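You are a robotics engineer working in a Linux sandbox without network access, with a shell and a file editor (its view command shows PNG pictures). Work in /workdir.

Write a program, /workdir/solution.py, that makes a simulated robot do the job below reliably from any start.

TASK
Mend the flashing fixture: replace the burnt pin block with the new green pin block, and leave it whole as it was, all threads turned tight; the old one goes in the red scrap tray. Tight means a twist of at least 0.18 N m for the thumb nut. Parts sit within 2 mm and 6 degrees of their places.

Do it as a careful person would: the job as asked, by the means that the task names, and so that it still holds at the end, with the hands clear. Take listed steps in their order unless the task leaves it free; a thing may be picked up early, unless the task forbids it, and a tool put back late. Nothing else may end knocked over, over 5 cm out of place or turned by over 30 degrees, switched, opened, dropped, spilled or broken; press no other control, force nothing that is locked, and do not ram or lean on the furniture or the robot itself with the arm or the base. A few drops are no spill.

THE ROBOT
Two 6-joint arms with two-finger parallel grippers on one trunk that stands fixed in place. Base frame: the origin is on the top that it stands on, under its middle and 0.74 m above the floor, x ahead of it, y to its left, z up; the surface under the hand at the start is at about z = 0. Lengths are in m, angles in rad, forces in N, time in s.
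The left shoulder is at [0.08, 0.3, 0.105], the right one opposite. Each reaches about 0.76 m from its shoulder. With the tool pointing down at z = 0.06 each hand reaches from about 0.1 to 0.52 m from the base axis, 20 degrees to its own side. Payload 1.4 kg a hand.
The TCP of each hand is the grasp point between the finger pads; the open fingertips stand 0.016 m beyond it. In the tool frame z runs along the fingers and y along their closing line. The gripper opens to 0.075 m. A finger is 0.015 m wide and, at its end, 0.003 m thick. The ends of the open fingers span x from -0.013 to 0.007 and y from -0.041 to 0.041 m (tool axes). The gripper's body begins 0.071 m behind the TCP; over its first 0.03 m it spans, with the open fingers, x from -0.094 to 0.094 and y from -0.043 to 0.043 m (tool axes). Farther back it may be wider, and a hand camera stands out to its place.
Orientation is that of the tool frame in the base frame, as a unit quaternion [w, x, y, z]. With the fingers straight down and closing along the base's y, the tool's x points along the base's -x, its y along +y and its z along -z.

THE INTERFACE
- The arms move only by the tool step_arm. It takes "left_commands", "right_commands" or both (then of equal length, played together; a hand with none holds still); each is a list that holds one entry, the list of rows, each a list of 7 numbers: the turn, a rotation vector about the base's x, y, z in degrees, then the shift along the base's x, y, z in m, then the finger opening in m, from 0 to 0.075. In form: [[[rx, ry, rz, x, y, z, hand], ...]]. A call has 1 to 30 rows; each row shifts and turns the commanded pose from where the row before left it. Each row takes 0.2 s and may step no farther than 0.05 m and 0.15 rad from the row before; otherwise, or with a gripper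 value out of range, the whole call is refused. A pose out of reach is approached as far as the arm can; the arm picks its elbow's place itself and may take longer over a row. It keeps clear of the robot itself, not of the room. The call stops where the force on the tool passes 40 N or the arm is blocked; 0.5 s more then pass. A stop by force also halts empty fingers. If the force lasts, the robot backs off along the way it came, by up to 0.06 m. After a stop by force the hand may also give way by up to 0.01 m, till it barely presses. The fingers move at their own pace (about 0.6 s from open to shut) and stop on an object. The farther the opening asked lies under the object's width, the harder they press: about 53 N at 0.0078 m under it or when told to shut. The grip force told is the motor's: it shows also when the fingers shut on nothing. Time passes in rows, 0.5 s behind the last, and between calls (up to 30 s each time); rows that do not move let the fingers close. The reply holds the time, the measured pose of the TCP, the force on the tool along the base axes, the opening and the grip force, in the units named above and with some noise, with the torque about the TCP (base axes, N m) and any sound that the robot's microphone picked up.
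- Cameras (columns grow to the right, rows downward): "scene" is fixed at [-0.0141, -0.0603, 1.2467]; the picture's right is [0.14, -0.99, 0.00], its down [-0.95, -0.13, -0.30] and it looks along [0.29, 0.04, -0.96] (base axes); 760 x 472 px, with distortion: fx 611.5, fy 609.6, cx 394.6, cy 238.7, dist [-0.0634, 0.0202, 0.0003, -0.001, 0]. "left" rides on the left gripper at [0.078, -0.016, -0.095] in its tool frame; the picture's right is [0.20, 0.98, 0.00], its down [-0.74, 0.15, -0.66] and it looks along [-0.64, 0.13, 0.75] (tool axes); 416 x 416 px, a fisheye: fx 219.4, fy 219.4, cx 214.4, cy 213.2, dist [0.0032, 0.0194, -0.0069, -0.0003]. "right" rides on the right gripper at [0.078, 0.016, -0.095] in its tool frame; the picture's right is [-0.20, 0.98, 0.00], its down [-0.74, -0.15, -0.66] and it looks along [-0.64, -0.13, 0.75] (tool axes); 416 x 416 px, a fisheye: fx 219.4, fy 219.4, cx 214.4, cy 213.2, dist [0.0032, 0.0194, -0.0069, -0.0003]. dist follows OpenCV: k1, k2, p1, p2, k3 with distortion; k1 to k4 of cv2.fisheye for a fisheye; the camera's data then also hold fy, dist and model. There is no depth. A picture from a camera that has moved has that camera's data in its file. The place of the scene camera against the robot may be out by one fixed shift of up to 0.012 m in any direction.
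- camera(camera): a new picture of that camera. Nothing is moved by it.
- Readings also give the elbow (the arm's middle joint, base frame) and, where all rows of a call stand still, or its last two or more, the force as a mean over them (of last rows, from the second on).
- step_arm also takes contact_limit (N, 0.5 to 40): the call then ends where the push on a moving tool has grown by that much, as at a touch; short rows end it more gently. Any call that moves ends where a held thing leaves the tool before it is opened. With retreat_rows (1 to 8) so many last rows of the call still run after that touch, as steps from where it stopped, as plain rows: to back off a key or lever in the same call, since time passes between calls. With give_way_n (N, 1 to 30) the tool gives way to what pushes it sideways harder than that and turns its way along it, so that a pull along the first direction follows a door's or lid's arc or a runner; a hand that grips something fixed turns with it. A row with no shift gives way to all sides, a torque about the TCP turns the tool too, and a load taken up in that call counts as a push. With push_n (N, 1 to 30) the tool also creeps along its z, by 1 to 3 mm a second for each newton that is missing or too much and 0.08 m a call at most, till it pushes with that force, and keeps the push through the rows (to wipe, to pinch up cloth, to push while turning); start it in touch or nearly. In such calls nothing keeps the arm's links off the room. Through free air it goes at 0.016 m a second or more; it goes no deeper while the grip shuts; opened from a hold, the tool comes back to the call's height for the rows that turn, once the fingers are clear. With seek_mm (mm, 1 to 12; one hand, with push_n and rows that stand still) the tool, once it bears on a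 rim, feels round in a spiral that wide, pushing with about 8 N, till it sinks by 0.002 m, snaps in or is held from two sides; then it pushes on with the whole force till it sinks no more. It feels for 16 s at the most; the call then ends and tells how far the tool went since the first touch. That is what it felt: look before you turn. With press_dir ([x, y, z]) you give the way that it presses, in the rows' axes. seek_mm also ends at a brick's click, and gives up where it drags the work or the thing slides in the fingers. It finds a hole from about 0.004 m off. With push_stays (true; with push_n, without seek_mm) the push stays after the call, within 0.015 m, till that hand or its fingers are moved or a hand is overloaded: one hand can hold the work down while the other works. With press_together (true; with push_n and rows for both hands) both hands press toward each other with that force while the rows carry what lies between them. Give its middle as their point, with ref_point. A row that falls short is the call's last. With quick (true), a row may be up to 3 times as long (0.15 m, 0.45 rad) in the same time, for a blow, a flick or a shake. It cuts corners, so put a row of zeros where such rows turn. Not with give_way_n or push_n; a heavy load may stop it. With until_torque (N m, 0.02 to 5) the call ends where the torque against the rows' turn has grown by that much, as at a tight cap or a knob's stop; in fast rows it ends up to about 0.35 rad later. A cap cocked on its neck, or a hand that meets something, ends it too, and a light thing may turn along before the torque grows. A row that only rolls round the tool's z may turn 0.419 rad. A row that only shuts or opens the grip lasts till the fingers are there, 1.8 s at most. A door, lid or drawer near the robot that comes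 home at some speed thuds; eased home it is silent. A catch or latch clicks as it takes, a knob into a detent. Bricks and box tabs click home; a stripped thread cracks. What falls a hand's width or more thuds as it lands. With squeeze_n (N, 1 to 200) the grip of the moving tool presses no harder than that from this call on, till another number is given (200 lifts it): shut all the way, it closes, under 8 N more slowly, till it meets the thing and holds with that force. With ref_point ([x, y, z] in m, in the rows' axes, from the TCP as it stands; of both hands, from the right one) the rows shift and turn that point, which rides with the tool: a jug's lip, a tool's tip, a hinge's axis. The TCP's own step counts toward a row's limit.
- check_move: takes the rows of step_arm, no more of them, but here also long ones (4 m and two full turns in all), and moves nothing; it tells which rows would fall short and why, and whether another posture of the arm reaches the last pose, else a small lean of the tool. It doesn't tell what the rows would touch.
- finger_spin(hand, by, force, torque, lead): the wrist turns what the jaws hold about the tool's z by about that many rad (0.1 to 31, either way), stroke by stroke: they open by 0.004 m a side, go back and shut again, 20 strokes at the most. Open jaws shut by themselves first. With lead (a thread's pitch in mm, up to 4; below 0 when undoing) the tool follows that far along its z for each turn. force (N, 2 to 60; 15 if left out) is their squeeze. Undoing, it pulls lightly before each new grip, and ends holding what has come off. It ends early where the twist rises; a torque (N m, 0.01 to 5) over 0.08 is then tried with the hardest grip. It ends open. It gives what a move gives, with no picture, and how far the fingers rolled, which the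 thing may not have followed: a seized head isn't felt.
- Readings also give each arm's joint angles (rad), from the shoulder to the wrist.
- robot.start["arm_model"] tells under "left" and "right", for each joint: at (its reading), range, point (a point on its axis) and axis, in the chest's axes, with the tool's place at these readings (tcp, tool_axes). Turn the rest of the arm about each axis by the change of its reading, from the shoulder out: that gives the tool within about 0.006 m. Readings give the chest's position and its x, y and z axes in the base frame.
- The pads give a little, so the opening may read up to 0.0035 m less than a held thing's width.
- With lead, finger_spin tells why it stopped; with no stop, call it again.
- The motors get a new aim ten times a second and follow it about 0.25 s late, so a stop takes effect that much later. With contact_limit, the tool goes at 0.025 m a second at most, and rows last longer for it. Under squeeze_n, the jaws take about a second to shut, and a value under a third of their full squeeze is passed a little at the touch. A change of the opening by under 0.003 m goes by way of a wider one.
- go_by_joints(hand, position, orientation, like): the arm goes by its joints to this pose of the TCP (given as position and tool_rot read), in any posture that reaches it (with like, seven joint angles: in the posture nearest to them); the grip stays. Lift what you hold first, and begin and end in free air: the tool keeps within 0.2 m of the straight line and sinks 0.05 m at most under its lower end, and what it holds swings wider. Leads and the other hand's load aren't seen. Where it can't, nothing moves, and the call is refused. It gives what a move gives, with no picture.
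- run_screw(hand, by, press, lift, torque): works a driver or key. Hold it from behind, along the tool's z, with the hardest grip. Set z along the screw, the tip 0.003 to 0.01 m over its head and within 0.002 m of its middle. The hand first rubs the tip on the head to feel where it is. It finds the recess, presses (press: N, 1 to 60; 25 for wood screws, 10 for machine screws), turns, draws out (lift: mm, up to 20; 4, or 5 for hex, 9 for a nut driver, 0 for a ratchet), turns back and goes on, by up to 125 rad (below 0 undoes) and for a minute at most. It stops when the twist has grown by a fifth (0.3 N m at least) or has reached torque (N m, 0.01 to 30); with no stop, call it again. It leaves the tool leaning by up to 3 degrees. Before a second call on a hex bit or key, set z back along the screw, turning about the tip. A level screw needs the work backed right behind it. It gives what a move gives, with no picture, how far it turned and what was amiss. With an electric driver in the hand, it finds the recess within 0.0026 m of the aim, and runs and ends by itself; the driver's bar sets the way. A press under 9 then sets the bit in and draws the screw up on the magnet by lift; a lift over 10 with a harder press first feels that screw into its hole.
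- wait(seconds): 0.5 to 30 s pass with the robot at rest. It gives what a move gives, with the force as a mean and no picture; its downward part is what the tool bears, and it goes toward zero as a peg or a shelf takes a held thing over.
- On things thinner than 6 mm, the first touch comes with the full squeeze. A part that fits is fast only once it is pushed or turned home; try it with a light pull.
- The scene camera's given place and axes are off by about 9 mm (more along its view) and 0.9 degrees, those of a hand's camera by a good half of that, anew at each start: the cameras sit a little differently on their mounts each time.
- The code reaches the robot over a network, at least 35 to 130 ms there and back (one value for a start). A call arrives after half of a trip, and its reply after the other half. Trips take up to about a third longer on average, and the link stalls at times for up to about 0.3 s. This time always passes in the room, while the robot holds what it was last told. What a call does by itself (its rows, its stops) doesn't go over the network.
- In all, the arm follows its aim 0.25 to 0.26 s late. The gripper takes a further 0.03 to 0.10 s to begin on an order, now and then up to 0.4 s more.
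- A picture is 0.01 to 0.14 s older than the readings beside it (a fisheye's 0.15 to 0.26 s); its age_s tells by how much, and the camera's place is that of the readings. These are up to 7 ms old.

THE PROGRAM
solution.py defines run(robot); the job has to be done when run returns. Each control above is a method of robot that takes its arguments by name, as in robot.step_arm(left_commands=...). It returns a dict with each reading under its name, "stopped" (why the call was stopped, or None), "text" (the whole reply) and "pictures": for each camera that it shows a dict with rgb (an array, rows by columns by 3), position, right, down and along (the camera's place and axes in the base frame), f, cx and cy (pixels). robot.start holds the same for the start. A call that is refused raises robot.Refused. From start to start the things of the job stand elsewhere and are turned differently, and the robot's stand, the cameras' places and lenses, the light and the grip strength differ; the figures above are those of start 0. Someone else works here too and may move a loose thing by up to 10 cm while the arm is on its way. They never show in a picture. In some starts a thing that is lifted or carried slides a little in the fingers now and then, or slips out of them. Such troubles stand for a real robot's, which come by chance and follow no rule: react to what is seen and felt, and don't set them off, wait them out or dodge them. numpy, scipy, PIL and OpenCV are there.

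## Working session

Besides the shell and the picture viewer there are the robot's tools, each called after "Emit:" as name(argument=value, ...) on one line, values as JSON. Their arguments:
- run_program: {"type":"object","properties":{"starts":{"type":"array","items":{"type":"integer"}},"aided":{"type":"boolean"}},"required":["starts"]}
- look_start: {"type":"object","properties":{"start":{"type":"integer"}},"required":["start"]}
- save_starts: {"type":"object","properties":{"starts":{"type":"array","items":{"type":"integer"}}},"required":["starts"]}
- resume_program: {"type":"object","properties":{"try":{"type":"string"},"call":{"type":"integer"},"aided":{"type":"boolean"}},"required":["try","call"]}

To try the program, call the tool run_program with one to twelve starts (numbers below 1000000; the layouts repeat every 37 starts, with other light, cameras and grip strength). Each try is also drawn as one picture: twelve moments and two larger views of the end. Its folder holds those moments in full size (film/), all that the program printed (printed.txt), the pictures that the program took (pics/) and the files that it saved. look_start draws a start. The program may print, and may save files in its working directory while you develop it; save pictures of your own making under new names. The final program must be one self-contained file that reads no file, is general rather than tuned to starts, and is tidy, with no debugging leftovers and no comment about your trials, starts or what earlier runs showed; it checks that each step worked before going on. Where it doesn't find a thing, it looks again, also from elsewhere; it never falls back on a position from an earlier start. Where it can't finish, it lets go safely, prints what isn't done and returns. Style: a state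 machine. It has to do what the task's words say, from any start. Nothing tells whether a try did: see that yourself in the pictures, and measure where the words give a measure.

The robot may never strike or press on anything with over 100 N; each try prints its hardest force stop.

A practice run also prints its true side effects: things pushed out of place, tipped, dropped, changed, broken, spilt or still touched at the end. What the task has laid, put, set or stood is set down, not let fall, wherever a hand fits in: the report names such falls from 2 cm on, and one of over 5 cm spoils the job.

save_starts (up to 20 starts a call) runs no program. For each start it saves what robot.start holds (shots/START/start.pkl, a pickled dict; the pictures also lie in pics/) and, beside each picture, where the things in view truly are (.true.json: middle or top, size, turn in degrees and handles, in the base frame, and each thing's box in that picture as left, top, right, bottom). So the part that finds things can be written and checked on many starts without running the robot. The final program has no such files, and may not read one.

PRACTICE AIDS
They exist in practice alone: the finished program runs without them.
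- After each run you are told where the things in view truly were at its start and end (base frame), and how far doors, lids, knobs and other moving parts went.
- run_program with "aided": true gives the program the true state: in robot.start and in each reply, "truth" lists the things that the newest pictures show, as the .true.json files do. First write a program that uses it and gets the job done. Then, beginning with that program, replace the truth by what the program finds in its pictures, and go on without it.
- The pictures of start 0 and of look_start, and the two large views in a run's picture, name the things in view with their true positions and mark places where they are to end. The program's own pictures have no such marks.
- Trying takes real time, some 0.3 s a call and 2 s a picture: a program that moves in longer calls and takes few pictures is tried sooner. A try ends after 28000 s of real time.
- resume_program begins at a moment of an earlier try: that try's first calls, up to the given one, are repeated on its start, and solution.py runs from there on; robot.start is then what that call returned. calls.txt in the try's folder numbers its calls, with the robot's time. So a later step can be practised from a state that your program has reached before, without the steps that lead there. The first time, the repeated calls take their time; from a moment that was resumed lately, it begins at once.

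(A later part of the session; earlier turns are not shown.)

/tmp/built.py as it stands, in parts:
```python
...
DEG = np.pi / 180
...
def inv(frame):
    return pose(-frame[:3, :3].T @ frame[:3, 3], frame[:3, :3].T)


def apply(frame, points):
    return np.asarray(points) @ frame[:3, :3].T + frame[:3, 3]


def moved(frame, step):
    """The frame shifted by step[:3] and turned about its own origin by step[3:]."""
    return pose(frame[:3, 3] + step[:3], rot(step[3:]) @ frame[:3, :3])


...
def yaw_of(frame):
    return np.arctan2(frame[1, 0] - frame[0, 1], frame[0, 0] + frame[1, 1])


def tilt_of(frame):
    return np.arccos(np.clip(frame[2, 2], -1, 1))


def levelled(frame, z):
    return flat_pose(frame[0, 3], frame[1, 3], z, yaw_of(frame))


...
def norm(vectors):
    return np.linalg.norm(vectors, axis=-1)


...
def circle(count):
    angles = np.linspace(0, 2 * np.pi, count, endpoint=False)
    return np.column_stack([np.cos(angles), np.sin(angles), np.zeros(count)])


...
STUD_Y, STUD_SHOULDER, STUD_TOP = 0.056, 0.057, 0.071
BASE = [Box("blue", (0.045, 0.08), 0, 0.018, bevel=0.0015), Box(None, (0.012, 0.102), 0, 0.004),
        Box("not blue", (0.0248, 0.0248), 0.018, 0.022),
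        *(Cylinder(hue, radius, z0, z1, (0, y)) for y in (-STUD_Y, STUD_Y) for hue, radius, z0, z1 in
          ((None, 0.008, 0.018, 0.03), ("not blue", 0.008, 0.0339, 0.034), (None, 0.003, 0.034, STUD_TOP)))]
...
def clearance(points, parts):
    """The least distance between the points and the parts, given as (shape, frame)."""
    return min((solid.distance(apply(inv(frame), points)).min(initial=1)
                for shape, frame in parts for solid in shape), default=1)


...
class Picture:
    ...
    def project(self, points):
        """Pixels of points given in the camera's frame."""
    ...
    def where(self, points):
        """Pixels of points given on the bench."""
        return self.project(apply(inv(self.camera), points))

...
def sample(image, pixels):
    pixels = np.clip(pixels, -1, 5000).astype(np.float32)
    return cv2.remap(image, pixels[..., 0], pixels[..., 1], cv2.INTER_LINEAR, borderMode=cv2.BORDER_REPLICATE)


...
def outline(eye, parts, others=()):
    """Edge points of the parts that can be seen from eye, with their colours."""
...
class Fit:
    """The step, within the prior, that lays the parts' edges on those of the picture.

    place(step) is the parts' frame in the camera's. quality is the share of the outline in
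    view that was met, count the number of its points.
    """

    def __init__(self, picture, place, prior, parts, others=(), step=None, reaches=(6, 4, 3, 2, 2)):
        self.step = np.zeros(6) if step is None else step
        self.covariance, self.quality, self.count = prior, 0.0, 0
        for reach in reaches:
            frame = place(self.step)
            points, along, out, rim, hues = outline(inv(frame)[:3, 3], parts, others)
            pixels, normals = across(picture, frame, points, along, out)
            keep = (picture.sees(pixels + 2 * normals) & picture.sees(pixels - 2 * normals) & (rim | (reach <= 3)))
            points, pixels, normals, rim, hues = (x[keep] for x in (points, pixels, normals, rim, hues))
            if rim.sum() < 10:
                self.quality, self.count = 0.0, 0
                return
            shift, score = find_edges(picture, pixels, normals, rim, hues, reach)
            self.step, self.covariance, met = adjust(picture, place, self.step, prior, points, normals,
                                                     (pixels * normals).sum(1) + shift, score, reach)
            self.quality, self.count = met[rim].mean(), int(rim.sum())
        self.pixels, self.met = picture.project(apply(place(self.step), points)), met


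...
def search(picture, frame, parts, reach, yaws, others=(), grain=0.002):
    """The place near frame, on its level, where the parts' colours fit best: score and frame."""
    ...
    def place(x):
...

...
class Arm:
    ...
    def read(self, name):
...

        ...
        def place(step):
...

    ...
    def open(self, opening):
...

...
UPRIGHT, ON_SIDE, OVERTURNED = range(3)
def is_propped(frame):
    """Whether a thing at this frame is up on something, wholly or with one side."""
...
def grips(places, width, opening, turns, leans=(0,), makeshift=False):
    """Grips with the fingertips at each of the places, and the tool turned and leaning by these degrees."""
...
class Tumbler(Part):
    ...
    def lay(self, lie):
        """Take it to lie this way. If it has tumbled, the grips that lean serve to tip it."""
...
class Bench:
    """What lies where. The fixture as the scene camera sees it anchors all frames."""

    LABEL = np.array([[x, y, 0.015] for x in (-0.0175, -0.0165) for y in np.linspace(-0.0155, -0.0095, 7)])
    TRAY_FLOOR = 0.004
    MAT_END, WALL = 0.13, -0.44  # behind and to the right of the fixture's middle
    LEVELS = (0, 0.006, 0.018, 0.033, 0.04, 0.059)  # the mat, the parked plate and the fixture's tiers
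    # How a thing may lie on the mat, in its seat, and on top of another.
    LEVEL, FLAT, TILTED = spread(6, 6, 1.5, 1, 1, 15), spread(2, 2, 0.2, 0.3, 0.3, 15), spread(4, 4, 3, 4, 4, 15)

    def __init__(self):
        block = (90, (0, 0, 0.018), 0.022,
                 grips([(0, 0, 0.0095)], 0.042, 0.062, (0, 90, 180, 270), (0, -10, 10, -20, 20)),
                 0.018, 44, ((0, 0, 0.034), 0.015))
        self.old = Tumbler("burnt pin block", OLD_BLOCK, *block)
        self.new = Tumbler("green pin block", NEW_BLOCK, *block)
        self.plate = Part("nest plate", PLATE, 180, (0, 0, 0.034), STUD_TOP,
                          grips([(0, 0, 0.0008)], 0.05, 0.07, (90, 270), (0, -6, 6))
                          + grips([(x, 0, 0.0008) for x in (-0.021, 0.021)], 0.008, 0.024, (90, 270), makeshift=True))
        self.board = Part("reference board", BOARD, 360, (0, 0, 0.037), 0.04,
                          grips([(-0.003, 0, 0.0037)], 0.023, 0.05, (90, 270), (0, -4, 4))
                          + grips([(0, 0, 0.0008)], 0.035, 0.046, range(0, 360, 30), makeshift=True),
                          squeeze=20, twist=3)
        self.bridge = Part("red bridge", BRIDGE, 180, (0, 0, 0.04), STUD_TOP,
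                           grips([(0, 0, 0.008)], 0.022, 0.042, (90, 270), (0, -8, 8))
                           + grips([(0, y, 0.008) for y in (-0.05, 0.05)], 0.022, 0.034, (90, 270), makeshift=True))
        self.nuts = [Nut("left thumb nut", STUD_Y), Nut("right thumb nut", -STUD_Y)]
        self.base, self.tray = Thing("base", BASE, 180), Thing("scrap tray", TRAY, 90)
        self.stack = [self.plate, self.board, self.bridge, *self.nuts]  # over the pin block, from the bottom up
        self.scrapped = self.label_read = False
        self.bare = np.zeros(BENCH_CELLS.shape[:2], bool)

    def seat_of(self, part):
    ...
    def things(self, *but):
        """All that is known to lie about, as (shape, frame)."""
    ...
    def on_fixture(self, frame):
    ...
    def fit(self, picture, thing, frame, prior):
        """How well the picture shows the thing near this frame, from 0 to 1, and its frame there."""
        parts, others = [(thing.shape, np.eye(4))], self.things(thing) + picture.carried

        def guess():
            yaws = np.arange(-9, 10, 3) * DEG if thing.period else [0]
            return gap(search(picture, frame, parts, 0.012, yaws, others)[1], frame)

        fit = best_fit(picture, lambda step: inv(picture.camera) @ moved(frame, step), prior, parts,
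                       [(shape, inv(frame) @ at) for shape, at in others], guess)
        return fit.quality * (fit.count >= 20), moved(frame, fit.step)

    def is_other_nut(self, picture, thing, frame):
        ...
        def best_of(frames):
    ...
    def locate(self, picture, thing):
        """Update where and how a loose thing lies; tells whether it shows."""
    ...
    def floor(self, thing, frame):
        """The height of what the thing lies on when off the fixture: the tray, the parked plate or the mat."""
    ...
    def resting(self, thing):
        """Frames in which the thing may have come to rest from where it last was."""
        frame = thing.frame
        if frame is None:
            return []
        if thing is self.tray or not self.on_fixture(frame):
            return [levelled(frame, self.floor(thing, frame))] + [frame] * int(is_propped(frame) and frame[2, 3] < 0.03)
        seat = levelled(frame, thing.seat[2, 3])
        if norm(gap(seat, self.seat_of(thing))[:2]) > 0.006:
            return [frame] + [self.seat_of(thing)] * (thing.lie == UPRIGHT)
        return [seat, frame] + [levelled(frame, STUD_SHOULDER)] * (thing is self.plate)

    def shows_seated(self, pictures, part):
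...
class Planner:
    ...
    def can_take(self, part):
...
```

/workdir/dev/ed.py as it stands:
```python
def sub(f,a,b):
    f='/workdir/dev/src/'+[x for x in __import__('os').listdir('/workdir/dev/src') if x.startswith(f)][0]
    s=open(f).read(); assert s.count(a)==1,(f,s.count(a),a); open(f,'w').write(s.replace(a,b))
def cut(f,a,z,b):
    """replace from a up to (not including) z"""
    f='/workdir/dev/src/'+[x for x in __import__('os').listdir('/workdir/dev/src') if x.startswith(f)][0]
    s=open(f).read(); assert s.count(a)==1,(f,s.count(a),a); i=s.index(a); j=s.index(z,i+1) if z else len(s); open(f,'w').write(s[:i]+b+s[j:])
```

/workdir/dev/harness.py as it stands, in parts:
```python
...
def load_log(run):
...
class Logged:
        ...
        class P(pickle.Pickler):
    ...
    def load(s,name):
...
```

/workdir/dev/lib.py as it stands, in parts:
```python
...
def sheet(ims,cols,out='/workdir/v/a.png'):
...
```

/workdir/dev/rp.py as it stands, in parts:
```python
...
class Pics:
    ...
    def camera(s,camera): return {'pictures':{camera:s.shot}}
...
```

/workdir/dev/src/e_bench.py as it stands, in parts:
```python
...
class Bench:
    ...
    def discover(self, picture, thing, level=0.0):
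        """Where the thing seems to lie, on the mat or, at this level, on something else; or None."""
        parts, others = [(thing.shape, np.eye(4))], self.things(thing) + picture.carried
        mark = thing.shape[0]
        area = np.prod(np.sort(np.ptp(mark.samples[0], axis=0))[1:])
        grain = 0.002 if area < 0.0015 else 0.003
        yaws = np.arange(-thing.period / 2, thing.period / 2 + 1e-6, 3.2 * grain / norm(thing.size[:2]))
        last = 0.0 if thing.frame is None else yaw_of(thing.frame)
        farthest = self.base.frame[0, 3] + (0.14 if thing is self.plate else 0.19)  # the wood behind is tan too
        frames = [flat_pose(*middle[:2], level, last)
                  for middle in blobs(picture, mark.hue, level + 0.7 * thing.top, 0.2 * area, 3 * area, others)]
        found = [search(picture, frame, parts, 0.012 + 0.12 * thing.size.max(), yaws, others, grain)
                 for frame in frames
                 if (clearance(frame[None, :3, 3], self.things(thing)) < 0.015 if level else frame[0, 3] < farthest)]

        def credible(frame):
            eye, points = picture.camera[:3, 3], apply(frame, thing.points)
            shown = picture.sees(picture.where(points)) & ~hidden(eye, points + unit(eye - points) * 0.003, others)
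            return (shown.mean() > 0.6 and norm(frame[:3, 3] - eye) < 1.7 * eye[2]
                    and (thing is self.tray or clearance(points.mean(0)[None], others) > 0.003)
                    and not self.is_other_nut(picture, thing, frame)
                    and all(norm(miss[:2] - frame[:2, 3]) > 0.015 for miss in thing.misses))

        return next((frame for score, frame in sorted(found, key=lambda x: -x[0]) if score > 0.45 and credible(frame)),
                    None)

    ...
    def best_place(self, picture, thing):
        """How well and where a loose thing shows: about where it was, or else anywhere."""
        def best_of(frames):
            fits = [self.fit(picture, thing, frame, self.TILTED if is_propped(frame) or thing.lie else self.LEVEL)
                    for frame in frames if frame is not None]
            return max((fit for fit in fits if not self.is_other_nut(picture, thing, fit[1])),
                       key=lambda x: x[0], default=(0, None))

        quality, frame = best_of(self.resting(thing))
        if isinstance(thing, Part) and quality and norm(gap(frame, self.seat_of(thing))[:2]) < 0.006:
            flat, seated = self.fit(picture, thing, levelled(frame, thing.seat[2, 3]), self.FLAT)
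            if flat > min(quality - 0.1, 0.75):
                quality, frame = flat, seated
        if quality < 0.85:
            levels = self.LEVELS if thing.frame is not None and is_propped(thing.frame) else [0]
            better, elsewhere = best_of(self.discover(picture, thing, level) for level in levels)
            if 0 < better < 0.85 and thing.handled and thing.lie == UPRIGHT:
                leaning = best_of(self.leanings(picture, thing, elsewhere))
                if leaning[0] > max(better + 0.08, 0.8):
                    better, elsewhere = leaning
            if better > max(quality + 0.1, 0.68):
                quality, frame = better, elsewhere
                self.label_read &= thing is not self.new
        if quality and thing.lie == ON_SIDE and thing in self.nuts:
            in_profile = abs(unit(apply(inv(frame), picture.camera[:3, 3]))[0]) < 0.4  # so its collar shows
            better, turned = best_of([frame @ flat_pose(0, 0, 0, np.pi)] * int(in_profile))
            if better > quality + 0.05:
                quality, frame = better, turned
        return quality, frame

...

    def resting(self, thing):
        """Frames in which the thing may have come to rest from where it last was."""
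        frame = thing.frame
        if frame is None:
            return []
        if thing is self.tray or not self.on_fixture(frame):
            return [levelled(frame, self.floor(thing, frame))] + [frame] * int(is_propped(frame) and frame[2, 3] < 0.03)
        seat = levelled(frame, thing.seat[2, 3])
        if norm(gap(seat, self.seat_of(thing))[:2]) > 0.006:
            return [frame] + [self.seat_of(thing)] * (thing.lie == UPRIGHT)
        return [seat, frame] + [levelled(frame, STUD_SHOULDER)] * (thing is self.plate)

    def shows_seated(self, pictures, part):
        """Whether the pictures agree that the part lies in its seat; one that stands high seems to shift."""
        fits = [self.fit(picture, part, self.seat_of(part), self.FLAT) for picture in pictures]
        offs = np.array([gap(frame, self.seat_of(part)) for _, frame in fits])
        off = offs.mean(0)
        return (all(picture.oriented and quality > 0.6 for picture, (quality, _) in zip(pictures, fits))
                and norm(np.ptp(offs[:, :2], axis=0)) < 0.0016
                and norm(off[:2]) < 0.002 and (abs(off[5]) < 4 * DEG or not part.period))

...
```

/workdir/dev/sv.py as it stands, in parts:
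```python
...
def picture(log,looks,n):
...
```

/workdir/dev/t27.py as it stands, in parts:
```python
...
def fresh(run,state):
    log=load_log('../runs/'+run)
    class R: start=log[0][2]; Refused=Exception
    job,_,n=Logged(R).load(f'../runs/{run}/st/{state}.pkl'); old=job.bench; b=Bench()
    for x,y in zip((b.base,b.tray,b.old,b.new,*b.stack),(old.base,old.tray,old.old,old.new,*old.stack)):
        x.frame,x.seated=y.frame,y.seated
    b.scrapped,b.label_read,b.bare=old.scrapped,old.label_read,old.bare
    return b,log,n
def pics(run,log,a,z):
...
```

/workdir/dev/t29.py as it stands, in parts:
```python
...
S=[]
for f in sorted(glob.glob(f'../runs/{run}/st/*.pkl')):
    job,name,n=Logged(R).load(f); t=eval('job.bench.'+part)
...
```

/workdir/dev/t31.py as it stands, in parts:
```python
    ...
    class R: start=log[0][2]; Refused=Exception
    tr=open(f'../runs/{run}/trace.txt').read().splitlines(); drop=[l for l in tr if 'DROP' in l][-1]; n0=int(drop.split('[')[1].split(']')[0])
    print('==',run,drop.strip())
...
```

```bash
cd /workdir/dev && cat t27.py && cat > t32.py <<'E'
"""t32.py RUN... : crops of the first pictures after the last drop, with the belief at the next state"""
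from lib import *
from harness import *
from t27 import pics
rows=[]; NP=4
for run in sys.argv[1:]:
    log=load_log('../runs/'+run)
    class R: start=log[0][2]; Refused=Exception
    tr=open(f'../runs/{run}/trace.txt').read().splitlines(); drop=[l for l in tr if 'DROP' in l][-1]; n0=int(drop.split('[')[1].split(']')[0])
    S=[]
    for f in sorted(glob.glob(f'../runs/{run}/st/*.pkl')):
        if int(f.split('/')[-1][:4])>=n0:
            job,name,n=Logged(R).load(f); S.append((n,job.part))
    ims=[]; P=list(pics(run,log,n0,n0+40)); P=[P[0]]+P[1:][::max(1,len(P)//NP)]
    for k,p in P[:NP]:
        t=[t for n,t in S if n>=k]; t=t[0] if t else S[-1][1]
        q=np.round(p.where(apply(t.frame,t.points).mean(0)[None])[0]).astype(int).clip(0,415); h=100 if t.size.max()>.1 else 60; sc=100/h
        im=cv2.resize(np.pad(p.rgb,((h,h),(h,h),(0,0)))[q[1]:q[1]+2*h,q[0]:q[0]+2*h],(200,200),interpolation=cv2.INTER_CUBIC)
        for x in p.where(outline(p.camera[:3,3],[(t.shape,t.frame)])[0])[::2]: cv2.circle(im,tuple(np.round((x-q+h+.5)*sc-.5).astype(int).tolist()),0,(0,255,255),-1)
        cv2.putText(im,f'{run[-3:]}:{k}',(3,14),0,.5,(255,255,0),1); ims.append(im)
    rows+=ims+[np.zeros((200,200,3),np.uint8)]*(NP-len(ims))
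sheet(rows,8)
E
python3 t32.py 058_start{168,169,170,171,172,173,174,175,176,177,178,179}
```

```text
"""locate a part in the pictures after a state: t27.py RUN STATE PART LAST"""
from lib import *
from harness import *
def fresh(run,state):
    log=load_log('../runs/'+run)
    class R: start=log[0][2]; Refused=Exception
    job,_,n=Logged(R).load(f'../runs/{run}/st/{state}.pkl'); old=job.bench; b=Bench()
    for x,y in zip((b.base,b.tray,b.old,b.new,*b.stack),(old.base,old.tray,old.old,old.new,*old.stack)):
        x.frame,x.seated=y.frame,y.seated
    b.scrapped,b.label_read,b.bare=old.scrapped,old.label_read,old.bare
    return b,log,n
def pics(run,log,a,z):
    for l in pickle.load(open(f'../runs/{run}/looks.pkl','rb')):
        if a<l['n']<=z and len(l['parts'][0][0])>3:
            p=Picture(log[l['n']][2]['pictures'][l['hand']]); p.mask_hand(l['mount'],l['opening']); p.camera=l['camera']; yield l['n'],p
if __name__=='__main__':
    run,state,part,z=sys.argv[1:5]
    b,log,n=fresh(run,state); t=getattr(b,part); t.handled=True; f0=t.frame; ims=[]
    for k,p in pics(run,log,n,int(z)):
        t.frame=f0; b.label_read=False
        if hasattr(t,'lay'): t.lay(0)
        t0=time.time(); ok=b.locate(p,t)
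        print(k,ok,t.lie,b.label_read,t.frame[:3,3]*1000,f'yaw {yaw_of(t.frame)/DEG:.0f} tilt {tilt_of(t.frame)/DEG:.0f} {time.time()-t0:.1f}s')
        im=p.rgb.copy()
        if ok:
            for q in p.where(apply(t.frame,t.points)): cv2.circle(im,tuple(np.round(q).astype(int).tolist()),0,(255,0,255),-1)
        ims.append(im)
    sheet(ims[:8],4)
```

View /workdir/v/a.png

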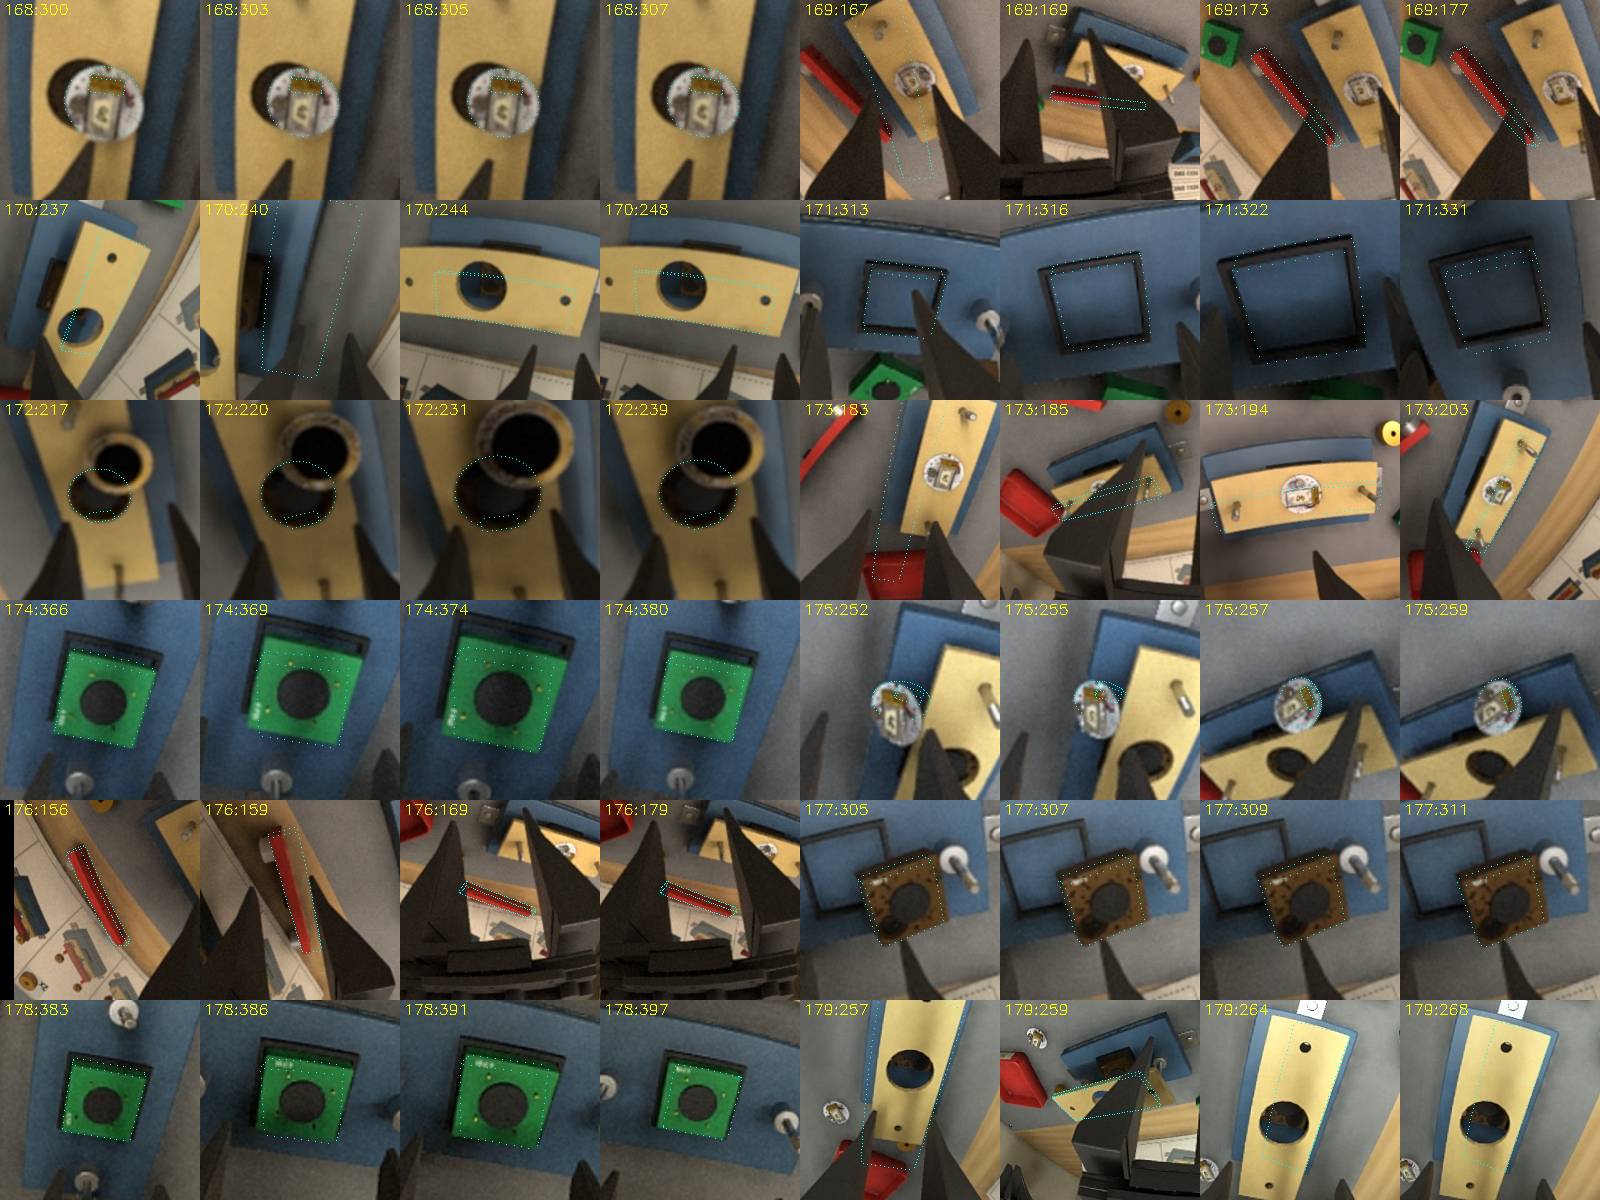

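```bash
cd /workdir && for d in runs/0{2,3,4}*; do f=$d/trace.txt; [ -f $f ] || f=$d/printed.txt; [ -f $f ] && ! grep -q DROP $f && grep -h "slipped out" $f | sed "s/: it slipped.*//; s/left \|right //"; done | sort | uniq -c | sort -rn; cd dev && python3 - <<'E'
from lib import *
from harness import *
from t27 import pics
ims=[]
for run,ns in (('058_start169',(167,173)),('058_start176',(156,159,163)),('058_start173',(190,230,300,400))):
    log=load_log('../runs/'+run); P=dict(pics(run,log,0,999))
    for n in ns:
        k=min(P,key=lambda k:abs(k-n)); p=P[k]
        im=cv2.resize(p.rgb,None,fx=1.25,fy=1.25,interpolation=cv2.INTER_CUBIC); cv2.putText(im,f'{run[-3:]}:{k}',(3,14),0,.5,(255,255,0),1); ims.append(im)
sheet(ims,3)
E
```

```text
      5 seat, green pin block
      4 seat, thumb nut
      3 park, thumb nut
      2 seat, red bridge
      2 park, nest plate
      2 grasp, nest plate
      1 unscrew, thumb nut
      1 seat, nest plate
      1 park, reference board
      1 park, red bridge
      1 grasp, red bridge
      1 grasp, green pin block
```

View /workdir/v/a.png

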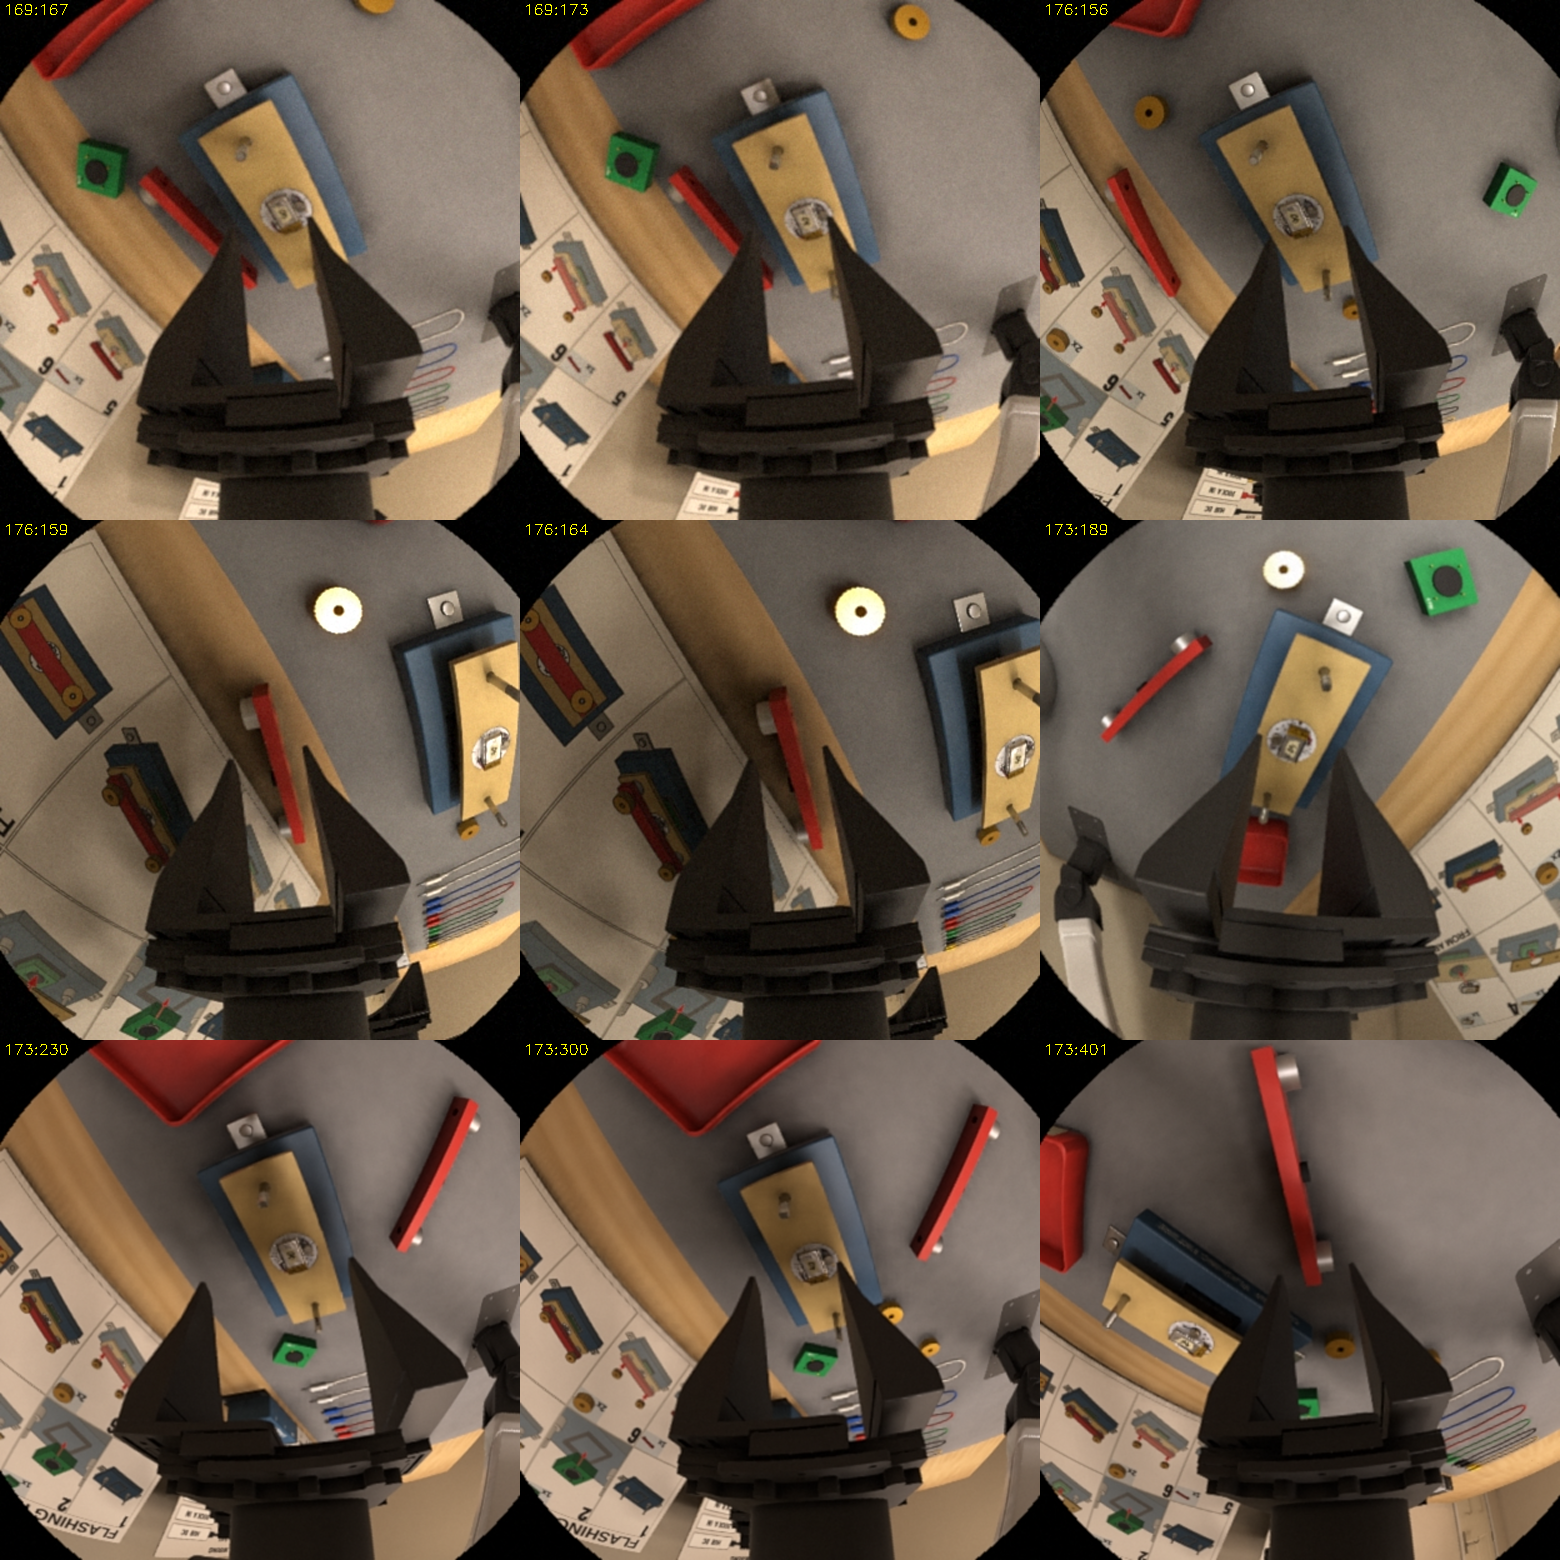

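```bash
cd /workdir/dev && cp -r src src_bak12 && python3 - <<'E'
from ed import *
sub('c_','''    place(step) is the parts' frame in the camera's. quality is the share of the outline in
    view that was met, count the number of its points.
''','''    place(step) is the parts' frame in the camera's. quality is the share of the outline in
    view that was met, count the number of its points, colour the share with the right hue inside it.
''')
sub('c_',"self.covariance, self.quality, self.count = prior, 0.0, 0","self.covariance, self.quality, self.count, self.colour = prior, 0.0, 0, 0.0")
sub('c_',"""        self.pixels, self.met = picture.project(apply(place(self.step), points)), met
""","""        inside = picture.project(apply(place(self.step), points)) - 3 * normals
        self.colour = sum(sample(picture.hue(hue), inside[None, rim & (hues == hue)]).sum()
                          for hue in set(hues[rim])) / self.count
""")
E
cat > t33.py <<'E'
"""colour statistic of true fits"""
from lib import *
from harness import *
from t27 import pics
from collections import defaultdict
D=defaultdict(list)
for run in sys.argv[1:]:
    log=load_log('../runs/'+run)
    class R: start=log[0][2]; Refused=Exception
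    fs=sorted(glob.glob(f'../runs/{run}/st/*.pkl')); P=None
    for f0,f in zip(fs,fs[1:]):
        if f.endswith('grasp.pkl') or f0.endswith('check.pkl') or f0.endswith('verify.pkl'):
            job,_,n=Logged(R).load(f); b=job.bench; t=job.part; n0=int(f0.split('/')[-1][:4])
            for k,p in pics(run,log,n0,n):
                fit=Fit(p,lambda s:inv(p.camera)@moved(t.frame,s),b.LEVEL,[(t.shape,np.eye(4))],[(s,inv(t.frame)@at) for s,at in b.things(t)])
                if fit.quality>.6 and fit.count>=20: D[t.name.split()[-2 if 'block' not in t.name else 0]].append((round(fit.colour,2),run[-3:],k))
for k,v in D.items(): v.sort(); print(k,len(v),v[:5],np.percentile([x[0] for x in v],[5,50]))
E
time (python3 t33.py 046_start{126,127,128,129,130,131} > /tmp/a1 & python3 t33.py 046_start{132,133,134,135,136,137} > /tmp/a2; wait; cat /tmp/a1 /tmp/a2); python3 t33.py 058_start171
```

```text
thumb 64 [(np.float32(0.87), '128', 380), (np.float32(0.91), '128', 383), (np.float32(0.94), '127', 455), (np.float32(0.94), '127', 461), (np.float32(0.94), '127', 475)] [0.94 0.99]
red 48 [(np.float32(1.0), '126', 170), (np.float32(1.0), '126', 172), (np.float32(1.0), '126', 178), (np.float32(1.0), '126', 192), (np.float32(1.0), '126', 406)] [1. 1.]
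reference 78 [(np.float32(0.57), '127', 382), (np.float32(0.57), '127', 382), (np.float32(0.66), '129', 182), (np.float32(0.66), '129', 182), (np.float32(0.67), '126', 222)] [0.67 0.82]
nest 52 [(np.float32(0.95), '128', 205), (np.float32(0.96), '128', 282), (np.float32(0.98), '128', 185), (np.float32(0.99), '128', 187), (np.float32(0.99), '128', 190)] [0.99 1.  ]
burnt 24 [(np.float32(0.76), '131', 271), (np.float32(0.8), '126', 294), (np.float32(0.81), '130', 229), (np.float32(0.84), '127', 271), (np.float32(0.98), '128', 235)] [0.8 1. ]
green 38 [(np.float32(0.99), '128', 242), (np.float32(0.99), '128', 249), (np.float32(0.99), '129', 244), (np.float32(1.0), '126', 298), (np.float32(1.0), '126', 300)] [0.99 1.  ]
thumb 64 [(np.float32(0.92), '134', 498), (np.float32(0.95), '133', 566), (np.float32(0.96), '135', 422), (np.float32(0.97), '132', 401), (np.float32(0.97), '134', 412)] [0.97 0.99]
red 52 [(np.float32(0.95), '132', 379), (np.float32(0.98), '135', 184), (np.float32(0.99), '135', 394), (np.float32(0.99), '135', 396), (np.float32(0.99), '135', 401)] [0.99 1.  ]
reference 78 [(np.float32(0.57), '132', 338), (np.float32(0.57), '132', 338), (np.float32(0.61), '135', 354), (np.float32(0.61), '135', 354), (np.float32(0.65), '132', 334)] [0.64 0.82]
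nest 48 [(np.float32(0.99), '135', 346), (np.float32(0.99), '137', 202), (np.float32(0.99), '137', 320), (np.float32(1.0), '132', 198), (np.float32(1.0), '132', 200)] [0.99 1.  ]
burnt 23 [(np.float32(0.82), '133', 256), (np.float32(0.82), '136', 266), (np.float32(0.87), '132', 247), (np.float32(0.98), '136', 242), (np.float32(0.99), '132', 221)] [0.82 1.  ]
green 30 [(np.float32(0.98), '134', 270), (np.float32(0.99), '132', 253), (np.float32(0.99), '132', 260), (np.float32(0.99), '134', 247), (np.float32(0.99), '134', 253)] [0.99 1.  ]
thumb 2 [(np.float32(0.99), '171', 159), (np.float32(1.0), '171', 84)] [0.99 1.  ]
red 4 [(np.float32(1.0), '171', 162), (np.float32(1.0), '171', 164), (np.float32(1.0), '171', 168), (np.float32(1.0), '171', 183)] [1. 1.]
reference 5 [(np.float32(0.81), '171', 210), (np.float32(0.82), '171', 210), (np.float32(0.88), '171', 193), (np.float32(0.89), '171', 186), (np.float32(0.89), '171', 188)] [0.81 0.88]
nest 8 [(np.float32(0.98), '171', 230), (np.float32(0.99), '171', 233), (np.float32(1.0), '171', 213), (np.float32(1.0), '171', 215), (np.float32(1.0), '171', 221)] [0.98 1.  ]
burnt 30 [(np.float32(0.0), '171', 313), (np.float32(0.0), '171', 361), (np.float32(0.0), '171', 376), (np.float32(0.0), '171', 379), (np.float32(0.0), '171', 381)] [0.   0.02]
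real	0m28.685s
user	0m51.980s
sys	0m1.187s
```

```bash
cd /workdir/dev && python3 - <<'E'
from ed import *
sub('e_',"        return fit.quality * (fit.count >= 20), moved(frame, fit.step)\n",
"""        frame = moved(frame, fit.step)
        return fit.quality * (fit.count >= 20 and fit.colour > 0.3 and not self.is_sunk(thing, frame)), frame

    def is_sunk(self, thing, frame):
        \"\"\"Whether the thing, at this frame, would reach into the fixture's base.\"\"\"
        return (np.abs(apply(inv(self.base.frame) @ frame, thing.points)) < BASE[0].hi - 0.005).all(1).any()
""")
sub('e_',"LEVELS = (0, 0.006, 0.018, 0.033, 0.04, 0.059)  #","LEVELS = (0, 0.006, 0.018, 0.033, 0.04, 0.059, STUD_TOP)  #")
sub('e_',"""            return [frame] + [self.seat_of(thing)] * (thing.lie == UPRIGHT)
        return [seat, frame] + [levelled(frame, STUD_SHOULDER)] * (thing is self.plate)
""","""            seat = self.seat_of(thing)
        ledges = (STUD_SHOULDER, STUD_TOP) if thing is self.plate else ()
        return [seat] * (thing.lie == UPRIGHT) + [frame] + [levelled(seat, ledge) for ledge in ledges]
""")
sub('e_',"""                          + grips([(0, 0, 0.0008)], 0.035, 0.046, range(0, 360, 30), makeshift=True),
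""","""                          + grips([(-0.003, 0, 0.0048)], 0.023, 0.033, (90, 270), (0, -10, 10), True)
                          + grips([(0, 0, 0.0008)], 0.035, 0.046, range(0, 360, 30), makeshift=True),
""")
E
cat > t34.py <<'E'
"""t34.py RUN... : sequential locate after the last drop, then the planner's verdict"""
from lib import *
from harness import *
from t27 import pics
import re,os
def refresh(job):
    b=job.bench; nb=Bench()
    for p,q in zip([b.old,b.new,*b.stack],[nb.old,nb.new,*nb.stack]):
        p.__class__=q.__class__
        if hasattr(q,'lies'): p.lies=q.lies; p.lay(p.lie)
        else: p.grips=q.grips
ims=[]; NP=int(os.environ.get('NP',4))
for run in sys.argv[1:]:
    log=load_log('../runs/'+run)
    class R: start=log[0][2]; Refused=Exception
    tr=open(f'../runs/{run}/trace.txt').read().splitlines(); drop=[l for l in tr if 'DROP' in l][-1]; n0=int(drop.split('[')[1].split(']')[0])
    true=np.array(eval(re.search(r'DROP (\[.*?\])',drop).group(1))); c=np.array([x for x in log[0][2]['truth'] if x['name']=='nest plate'][0]['centre'])*1000*[1,1,0] if not isinstance(log[0][2]['truth'],dict) else 0
    job,_,n=Logged(R).load(f'../runs/{run}/st/{n0:04d}_recover.pkl'); refresh(job); b=job.bench; t=job.part
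    print('==',run,t.name,'true mid',true-c,drop.split(']')[-1])
    P=list(pics(run,log,n0,n0+40)); P=P[:2]+P[2:][::max(1,len(P)//NP)]
    for k,p in P[:NP]:
        t0=time.time(); ok=b.locate(p,t); rel=inv(b.base.frame)@t.frame; mid=apply(rel,(t.points.max(0)+t.points.min(0))/2); q=b.fit(p,t,t.frame,b.TILTED)[0]
        print('  ',k,ok,'lie',t.lie,mid*1000,f'yaw {yaw_of(rel)/DEG:.0f} tilt {tilt_of(rel)/DEG:.0f} q{q:.2f} {time.time()-t0:.1f}s','take',job.planner.can_take(t))
        q=np.round(p.where(apply(t.frame,t.points).mean(0)[None])[0]).astype(int).clip(0,415); h=100 if t.size.max()>.1 else 60; sc=100/h
        im=cv2.resize(np.pad(p.rgb,((h,h),(h,h),(0,0)))[q[1]:q[1]+2*h,q[0]:q[0]+2*h],(200,200),interpolation=cv2.INTER_CUBIC)
        if ok:
            for x in p.where(outline(p.camera[:3,3],[(t.shape,t.frame)])[0])[::2]: cv2.circle(im,tuple(np.round((x-q+h+.5)*sc-.5).astype(int).tolist()),0,(0,255,255),-1)
        cv2.putText(im,f'{run[-3:]}:{k}',(3,14),0,.5,(255,255,0),1); ims.append(im)
sheet(ims,8)
E
(python3 t34.py 058_start{168,170,171,172} > /tmp/a1 2>&1 & python3 t34.py 058_start{174,175,177,178,179} > /tmp/a2 2>&1; wait; cat /tmp/a1 /tmp/a2)
```

```text
== 058_start168 reference board true mid [ 9. -2. 43.]  y-91.0 t11
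   300 True lie 0 [ 7.89 -2.8  41.96] yaw 0 tilt 2 q0.81 3.7s take False
   303 True lie 0 [ 8.33 -2.62 43.46] yaw 1 tilt 4 q0.94 0.4s take True
   305 True lie 0 [ 8.23 -2.27 44.34] yaw 1 tilt 5 q0.93 0.2s take True
   307 True lie 0 [ 8.12 -1.87 45.16] yaw -0 tilt 7 q0.93 0.2s take True
== 058_start170 nest plate true mid [-1. -7. 73.]  y-90.0 t0
   237 False lie 0 [-57.56  -2.03  86.  ] yaw -0 tilt 0 q0.00 4.3s take True
   240 True lie 0 [-73.12  -2.86   3.  ] yaw -0 tilt 0 q0.72 2.9s take True
   242 False lie 0 [-73.12  -2.86   3.  ] yaw -0 tilt 0 q0.00 1.1s take True
   246 False lie 0 [-73.12  -2.86   3.  ] yaw -0 tilt 0 q0.00 1.1s take True
== 058_start171 burnt pin block true mid [ 0.  0. 27.]  y-90.0 t0
   313 False lie 0 [-44.34 -31.95  73.13] yaw 19 tilt 1 q0.00 3.9s take True
   316 False lie 0 [-44.34 -31.95  73.13] yaw 19 tilt 1 q0.00 3.4s take True
   318 False lie 0 [-44.34 -31.95  73.13] yaw 19 tilt 1 q0.00 3.2s take True
   328 False lie 0 [-44.34 -31.95  73.13] yaw 19 tilt 1 q0.00 3.0s take True
== 058_start172 reference board true mid [-15. -21.  44.]  y-8.0 t180
   217 False lie 0 [-16.76 -33.17  86.23] yaw -0 tilt 1 q0.00 2.1s take True
   220 True lie 0 [-0.    0.05 42.35] yaw 2 tilt 0 q0.70 2.5s take True
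   222 True lie 0 [-0.23 -0.29 42.35] yaw 1 tilt 0 q0.61 2.6s take True
   234 True lie 0 [ 0.06 -0.15 42.35] yaw 0 tilt 0 q0.70 2.5s take True
== 058_start174 green pin block true mid [ 0. -3. 30.]  y-90.0 t7
   366 True lie 0 [ 1.   -4.93 25.51] yaw 1 tilt 0 q0.90 0.2s take True
   369 True lie 0 [ 1.23 -5.38 25.51] yaw 1 tilt 0 q0.96 0.2s take True
   371 True lie 0 [ 1.71 -6.4  25.52] yaw 2 tilt 0 q0.94 1.4s take True
   377 True lie 0 [ 0.81 -4.94 25.53] yaw 1 tilt 0 q0.92 0.1s take True
== 058_start175 reference board true mid [-38.  26.  30.]  y-79.0 t45
   252 False lie 0 [-50.15  57.58  65.41] yaw 0 tilt 0 q0.47 4.6s take True
   255 False lie 0 [-50.15  57.58  65.41] yaw 0 tilt 0 q0.31 5.8s take True
   257 False lie 0 [-50.15  57.58  65.41] yaw 0 tilt 0 q0.00 4.8s take True
   259 False lie 0 [-50.15  57.58  65.41] yaw 0 tilt 0 q0.00 4.6s take True
== 058_start177 burnt pin block true mid [17. 27. 32.]  y-86.0 t13
   305 False lie 0 [ 4.8   0.25 95.88] yaw -1 tilt 5 q0.42 5.2s take True
   307 True lie 0 [19.42 27.52 26.51] yaw 9 tilt 2 q0.78 5.2s take True
   309 True lie 0 [19.19 27.62 27.11] yaw 8 tilt 4 q0.82 5.2s take True
   311 True lie 0 [18.76 27.32 27.95] yaw 7 tilt 5 q0.83 2.0s take True
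== 058_start178 green pin block true mid [ 0.  0. 27.]  y-90.0 t0
   383 True lie 0 [-0.14 -0.34 25.49] yaw -0 tilt 0 q0.89 0.2s take True
   386 True lie 0 [-0.16  0.3  25.5 ] yaw -0 tilt 0 q0.93 0.9s take True
   388 True lie 0 [-0.03  0.41 25.51] yaw -0 tilt 0 q0.88 1.0s take True
   394 True lie 0 [-0.12  0.38 25.5 ] yaw -0 tilt 0 q0.81 1.3s take True
== 058_start179 nest plate true mid [-1. -4. 73.]  y-90.0 t0
   257 True lie 0 [-0.4  -4.31 72.84] yaw -0 tilt 0 q1.00 0.5s take True
   259 True lie 0 [-0.26 -4.62 73.16] yaw -0 tilt 0 q0.95 0.5s take True
   262 True lie 0 [-0.47 -4.21 72.66] yaw -0 tilt 0 q1.00 0.3s take True
   266 True lie 0 [-0.39 -4.01 72.7 ] yaw -0 tilt 0 q1.00 0.4s take True
```

```bash
cd /workdir/dev && python3 - <<'E'
from ed import *
cut('e_','    def resting(self, thing):','    def shows_seated','''    def resting(self, thing):
        """Frames in which the thing may have come to rest from where it last was."""
        frame = thing.frame
        if frame is None:
            return []
        if thing is self.tray or not self.on_fixture(frame):
            return [levelled(frame, self.floor(thing, frame))] + [frame] * int(is_propped(frame) and frame[2, 3] < 0.03)
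        seat = levelled(frame, thing.seat[2, 3])
        if norm(gap(seat, self.seat_of(thing))[:2]) > 0.006:
            return [frame]
        return [seat, frame] + [levelled(frame, STUD_SHOULDER)] * (thing is self.plate)

    def perches(self, thing):
        """Frames in its seat, or over it on the studs, into which a thing may have fallen."""
        if not (thing.handled and thing.lie == UPRIGHT and is_propped(thing.frame)):
            return []
        ledges = (STUD_SHOULDER, STUD_TOP) if thing is self.plate else ()
        return [levelled(self.seat_of(thing), level) for level in (thing.seat[2, 3], *ledges)]

''')
sub('e_',"""        quality, frame = best_of(self.resting(thing))
""","""        quality, frame = best_of(self.resting(thing))
        if quality < 0.8:
            better, perch = best_of(self.perches(thing))
            if better >= 0.8:
                quality, frame = better, perch
                self.label_read &= thing is not self.new
""")
sub('e_',"""        found = [search(picture, frame, parts, 0.012 + 0.12 * thing.size.max(), yaws, others, grain)
                 for frame in frames
                 if (clearance(frame[None, :3, 3], self.things(thing)) < 0.015 if level else frame[0, 3] < farthest)]
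""","""        feet = [(0, y, 0) for y in ((0, -STUD_Y, STUD_Y) if thing.size[1] > 2 * STUD_Y else [0])]
        found = [search(picture, frame, parts, 0.012 + 0.12 * thing.size.max(), yaws, others, grain)
                 for frame in frames
                 if (clearance(apply(frame, feet), self.things(thing)) < 0.015 if level else frame[0, 3] < farthest)]
""")
sub('e_',"fit.colour > 0.3","fit.colour > 0.4")
E
(python3 t34.py 058_start{170,172,179} > /tmp/a1 2>&1 & python3 t34.py 058_start{174,178} > /tmp/a2 2>&1; wait; cat /tmp/a1 /tmp/a2); python3 - <<'E'
import sys; sys.argv=['x']
from t34 import *
E
```

```text
== 058_start170 nest plate true mid [-1. -7. 73.]  y-90.0 t0
   237 True lie 0 [ 1.3  -5.48 72.66] yaw -1 tilt 2 q0.99 0.6s take True
   240 True lie 0 [-1.12 -6.38 73.35] yaw -0 tilt 0 q0.97 0.4s take True
   242 True lie 0 [-1.08 -7.72 73.48] yaw -1 tilt 0 q0.78 3.8s take True
   246 True lie 0 [ 0.01 -5.27 71.84] yaw -1 tilt 1 q0.95 0.2s take True
== 058_start172 reference board true mid [-15. -21.  44.]  y-8.0 t180
   217 False lie 0 [-16.76 -33.17  86.23] yaw -0 tilt 1 q0.00 1.9s take True
   220 False lie 0 [-16.76 -33.17  86.23] yaw -0 tilt 1 q0.00 2.7s take True
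   222 False lie 0 [-16.76 -33.17  86.23] yaw -0 tilt 1 q0.00 3.5s take True
   234 False lie 0 [-16.76 -33.17  86.23] yaw -0 tilt 1 q0.00 2.7s take True
== 058_start179 nest plate true mid [-1. -4. 73.]  y-90.0 t0
   257 True lie 0 [-0.4  -4.31 72.84] yaw -0 tilt 0 q1.00 0.6s take True
   259 True lie 0 [-0.   -4.82 72.89] yaw -0 tilt 0 q0.95 0.5s take True
   262 True lie 0 [-0.47 -4.21 72.65] yaw -0 tilt 0 q1.00 0.3s take True
   266 True lie 0 [-0.39 -4.01 72.7 ] yaw -0 tilt 0 q1.00 0.3s take True
== 058_start174 green pin block true mid [ 0. -3. 30.]  y-90.0 t7
   366 True lie 0 [ 1.   -4.93 25.51] yaw 1 tilt 0 q0.90 0.2s take True
   369 True lie 0 [ 1.23 -5.38 25.51] yaw 1 tilt 0 q0.96 0.2s take True
   371 True lie 0 [ 1.71 -6.4  25.52] yaw 2 tilt 0 q0.94 2.1s take True
   377 True lie 0 [ 0.9  -5.01 25.51] yaw 0 tilt 0 q0.92 0.1s take True
== 058_start178 green pin block true mid [ 0.  0. 27.]  y-90.0 t0
   383 True lie 0 [-0.14 -0.34 25.49] yaw -0 tilt 0 q0.89 0.6s take True
   386 True lie 0 [-0.16  0.3  25.5 ] yaw -0 tilt 0 q0.93 2.0s take True
   388 True lie 0 [-0.03  0.41 25.51] yaw -0 tilt 0 q0.88 1.0s take True
   394 True lie 0 [-0.12  0.38 25.5 ] yaw -0 tilt 0 q0.81 1.2s take TrueTraceback (most recent call last):
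  File "<stdin>", line 2, in <module>
  File "/workdir/dev/t34.py", line 29, in <module>
    sheet(ims,8)
    ~~~~~^^^^^^^
  File "/workdir/dev/lib.py", line 32, in sheet
    h=max(i.shape[0] for i in ims); w=max(i.shape[1] for i in ims); W=np.zeros((h*((len(ims)+cols-1)//cols),w*cols,3),np.uint8)
ValueError: max() iterable argument is empty
```

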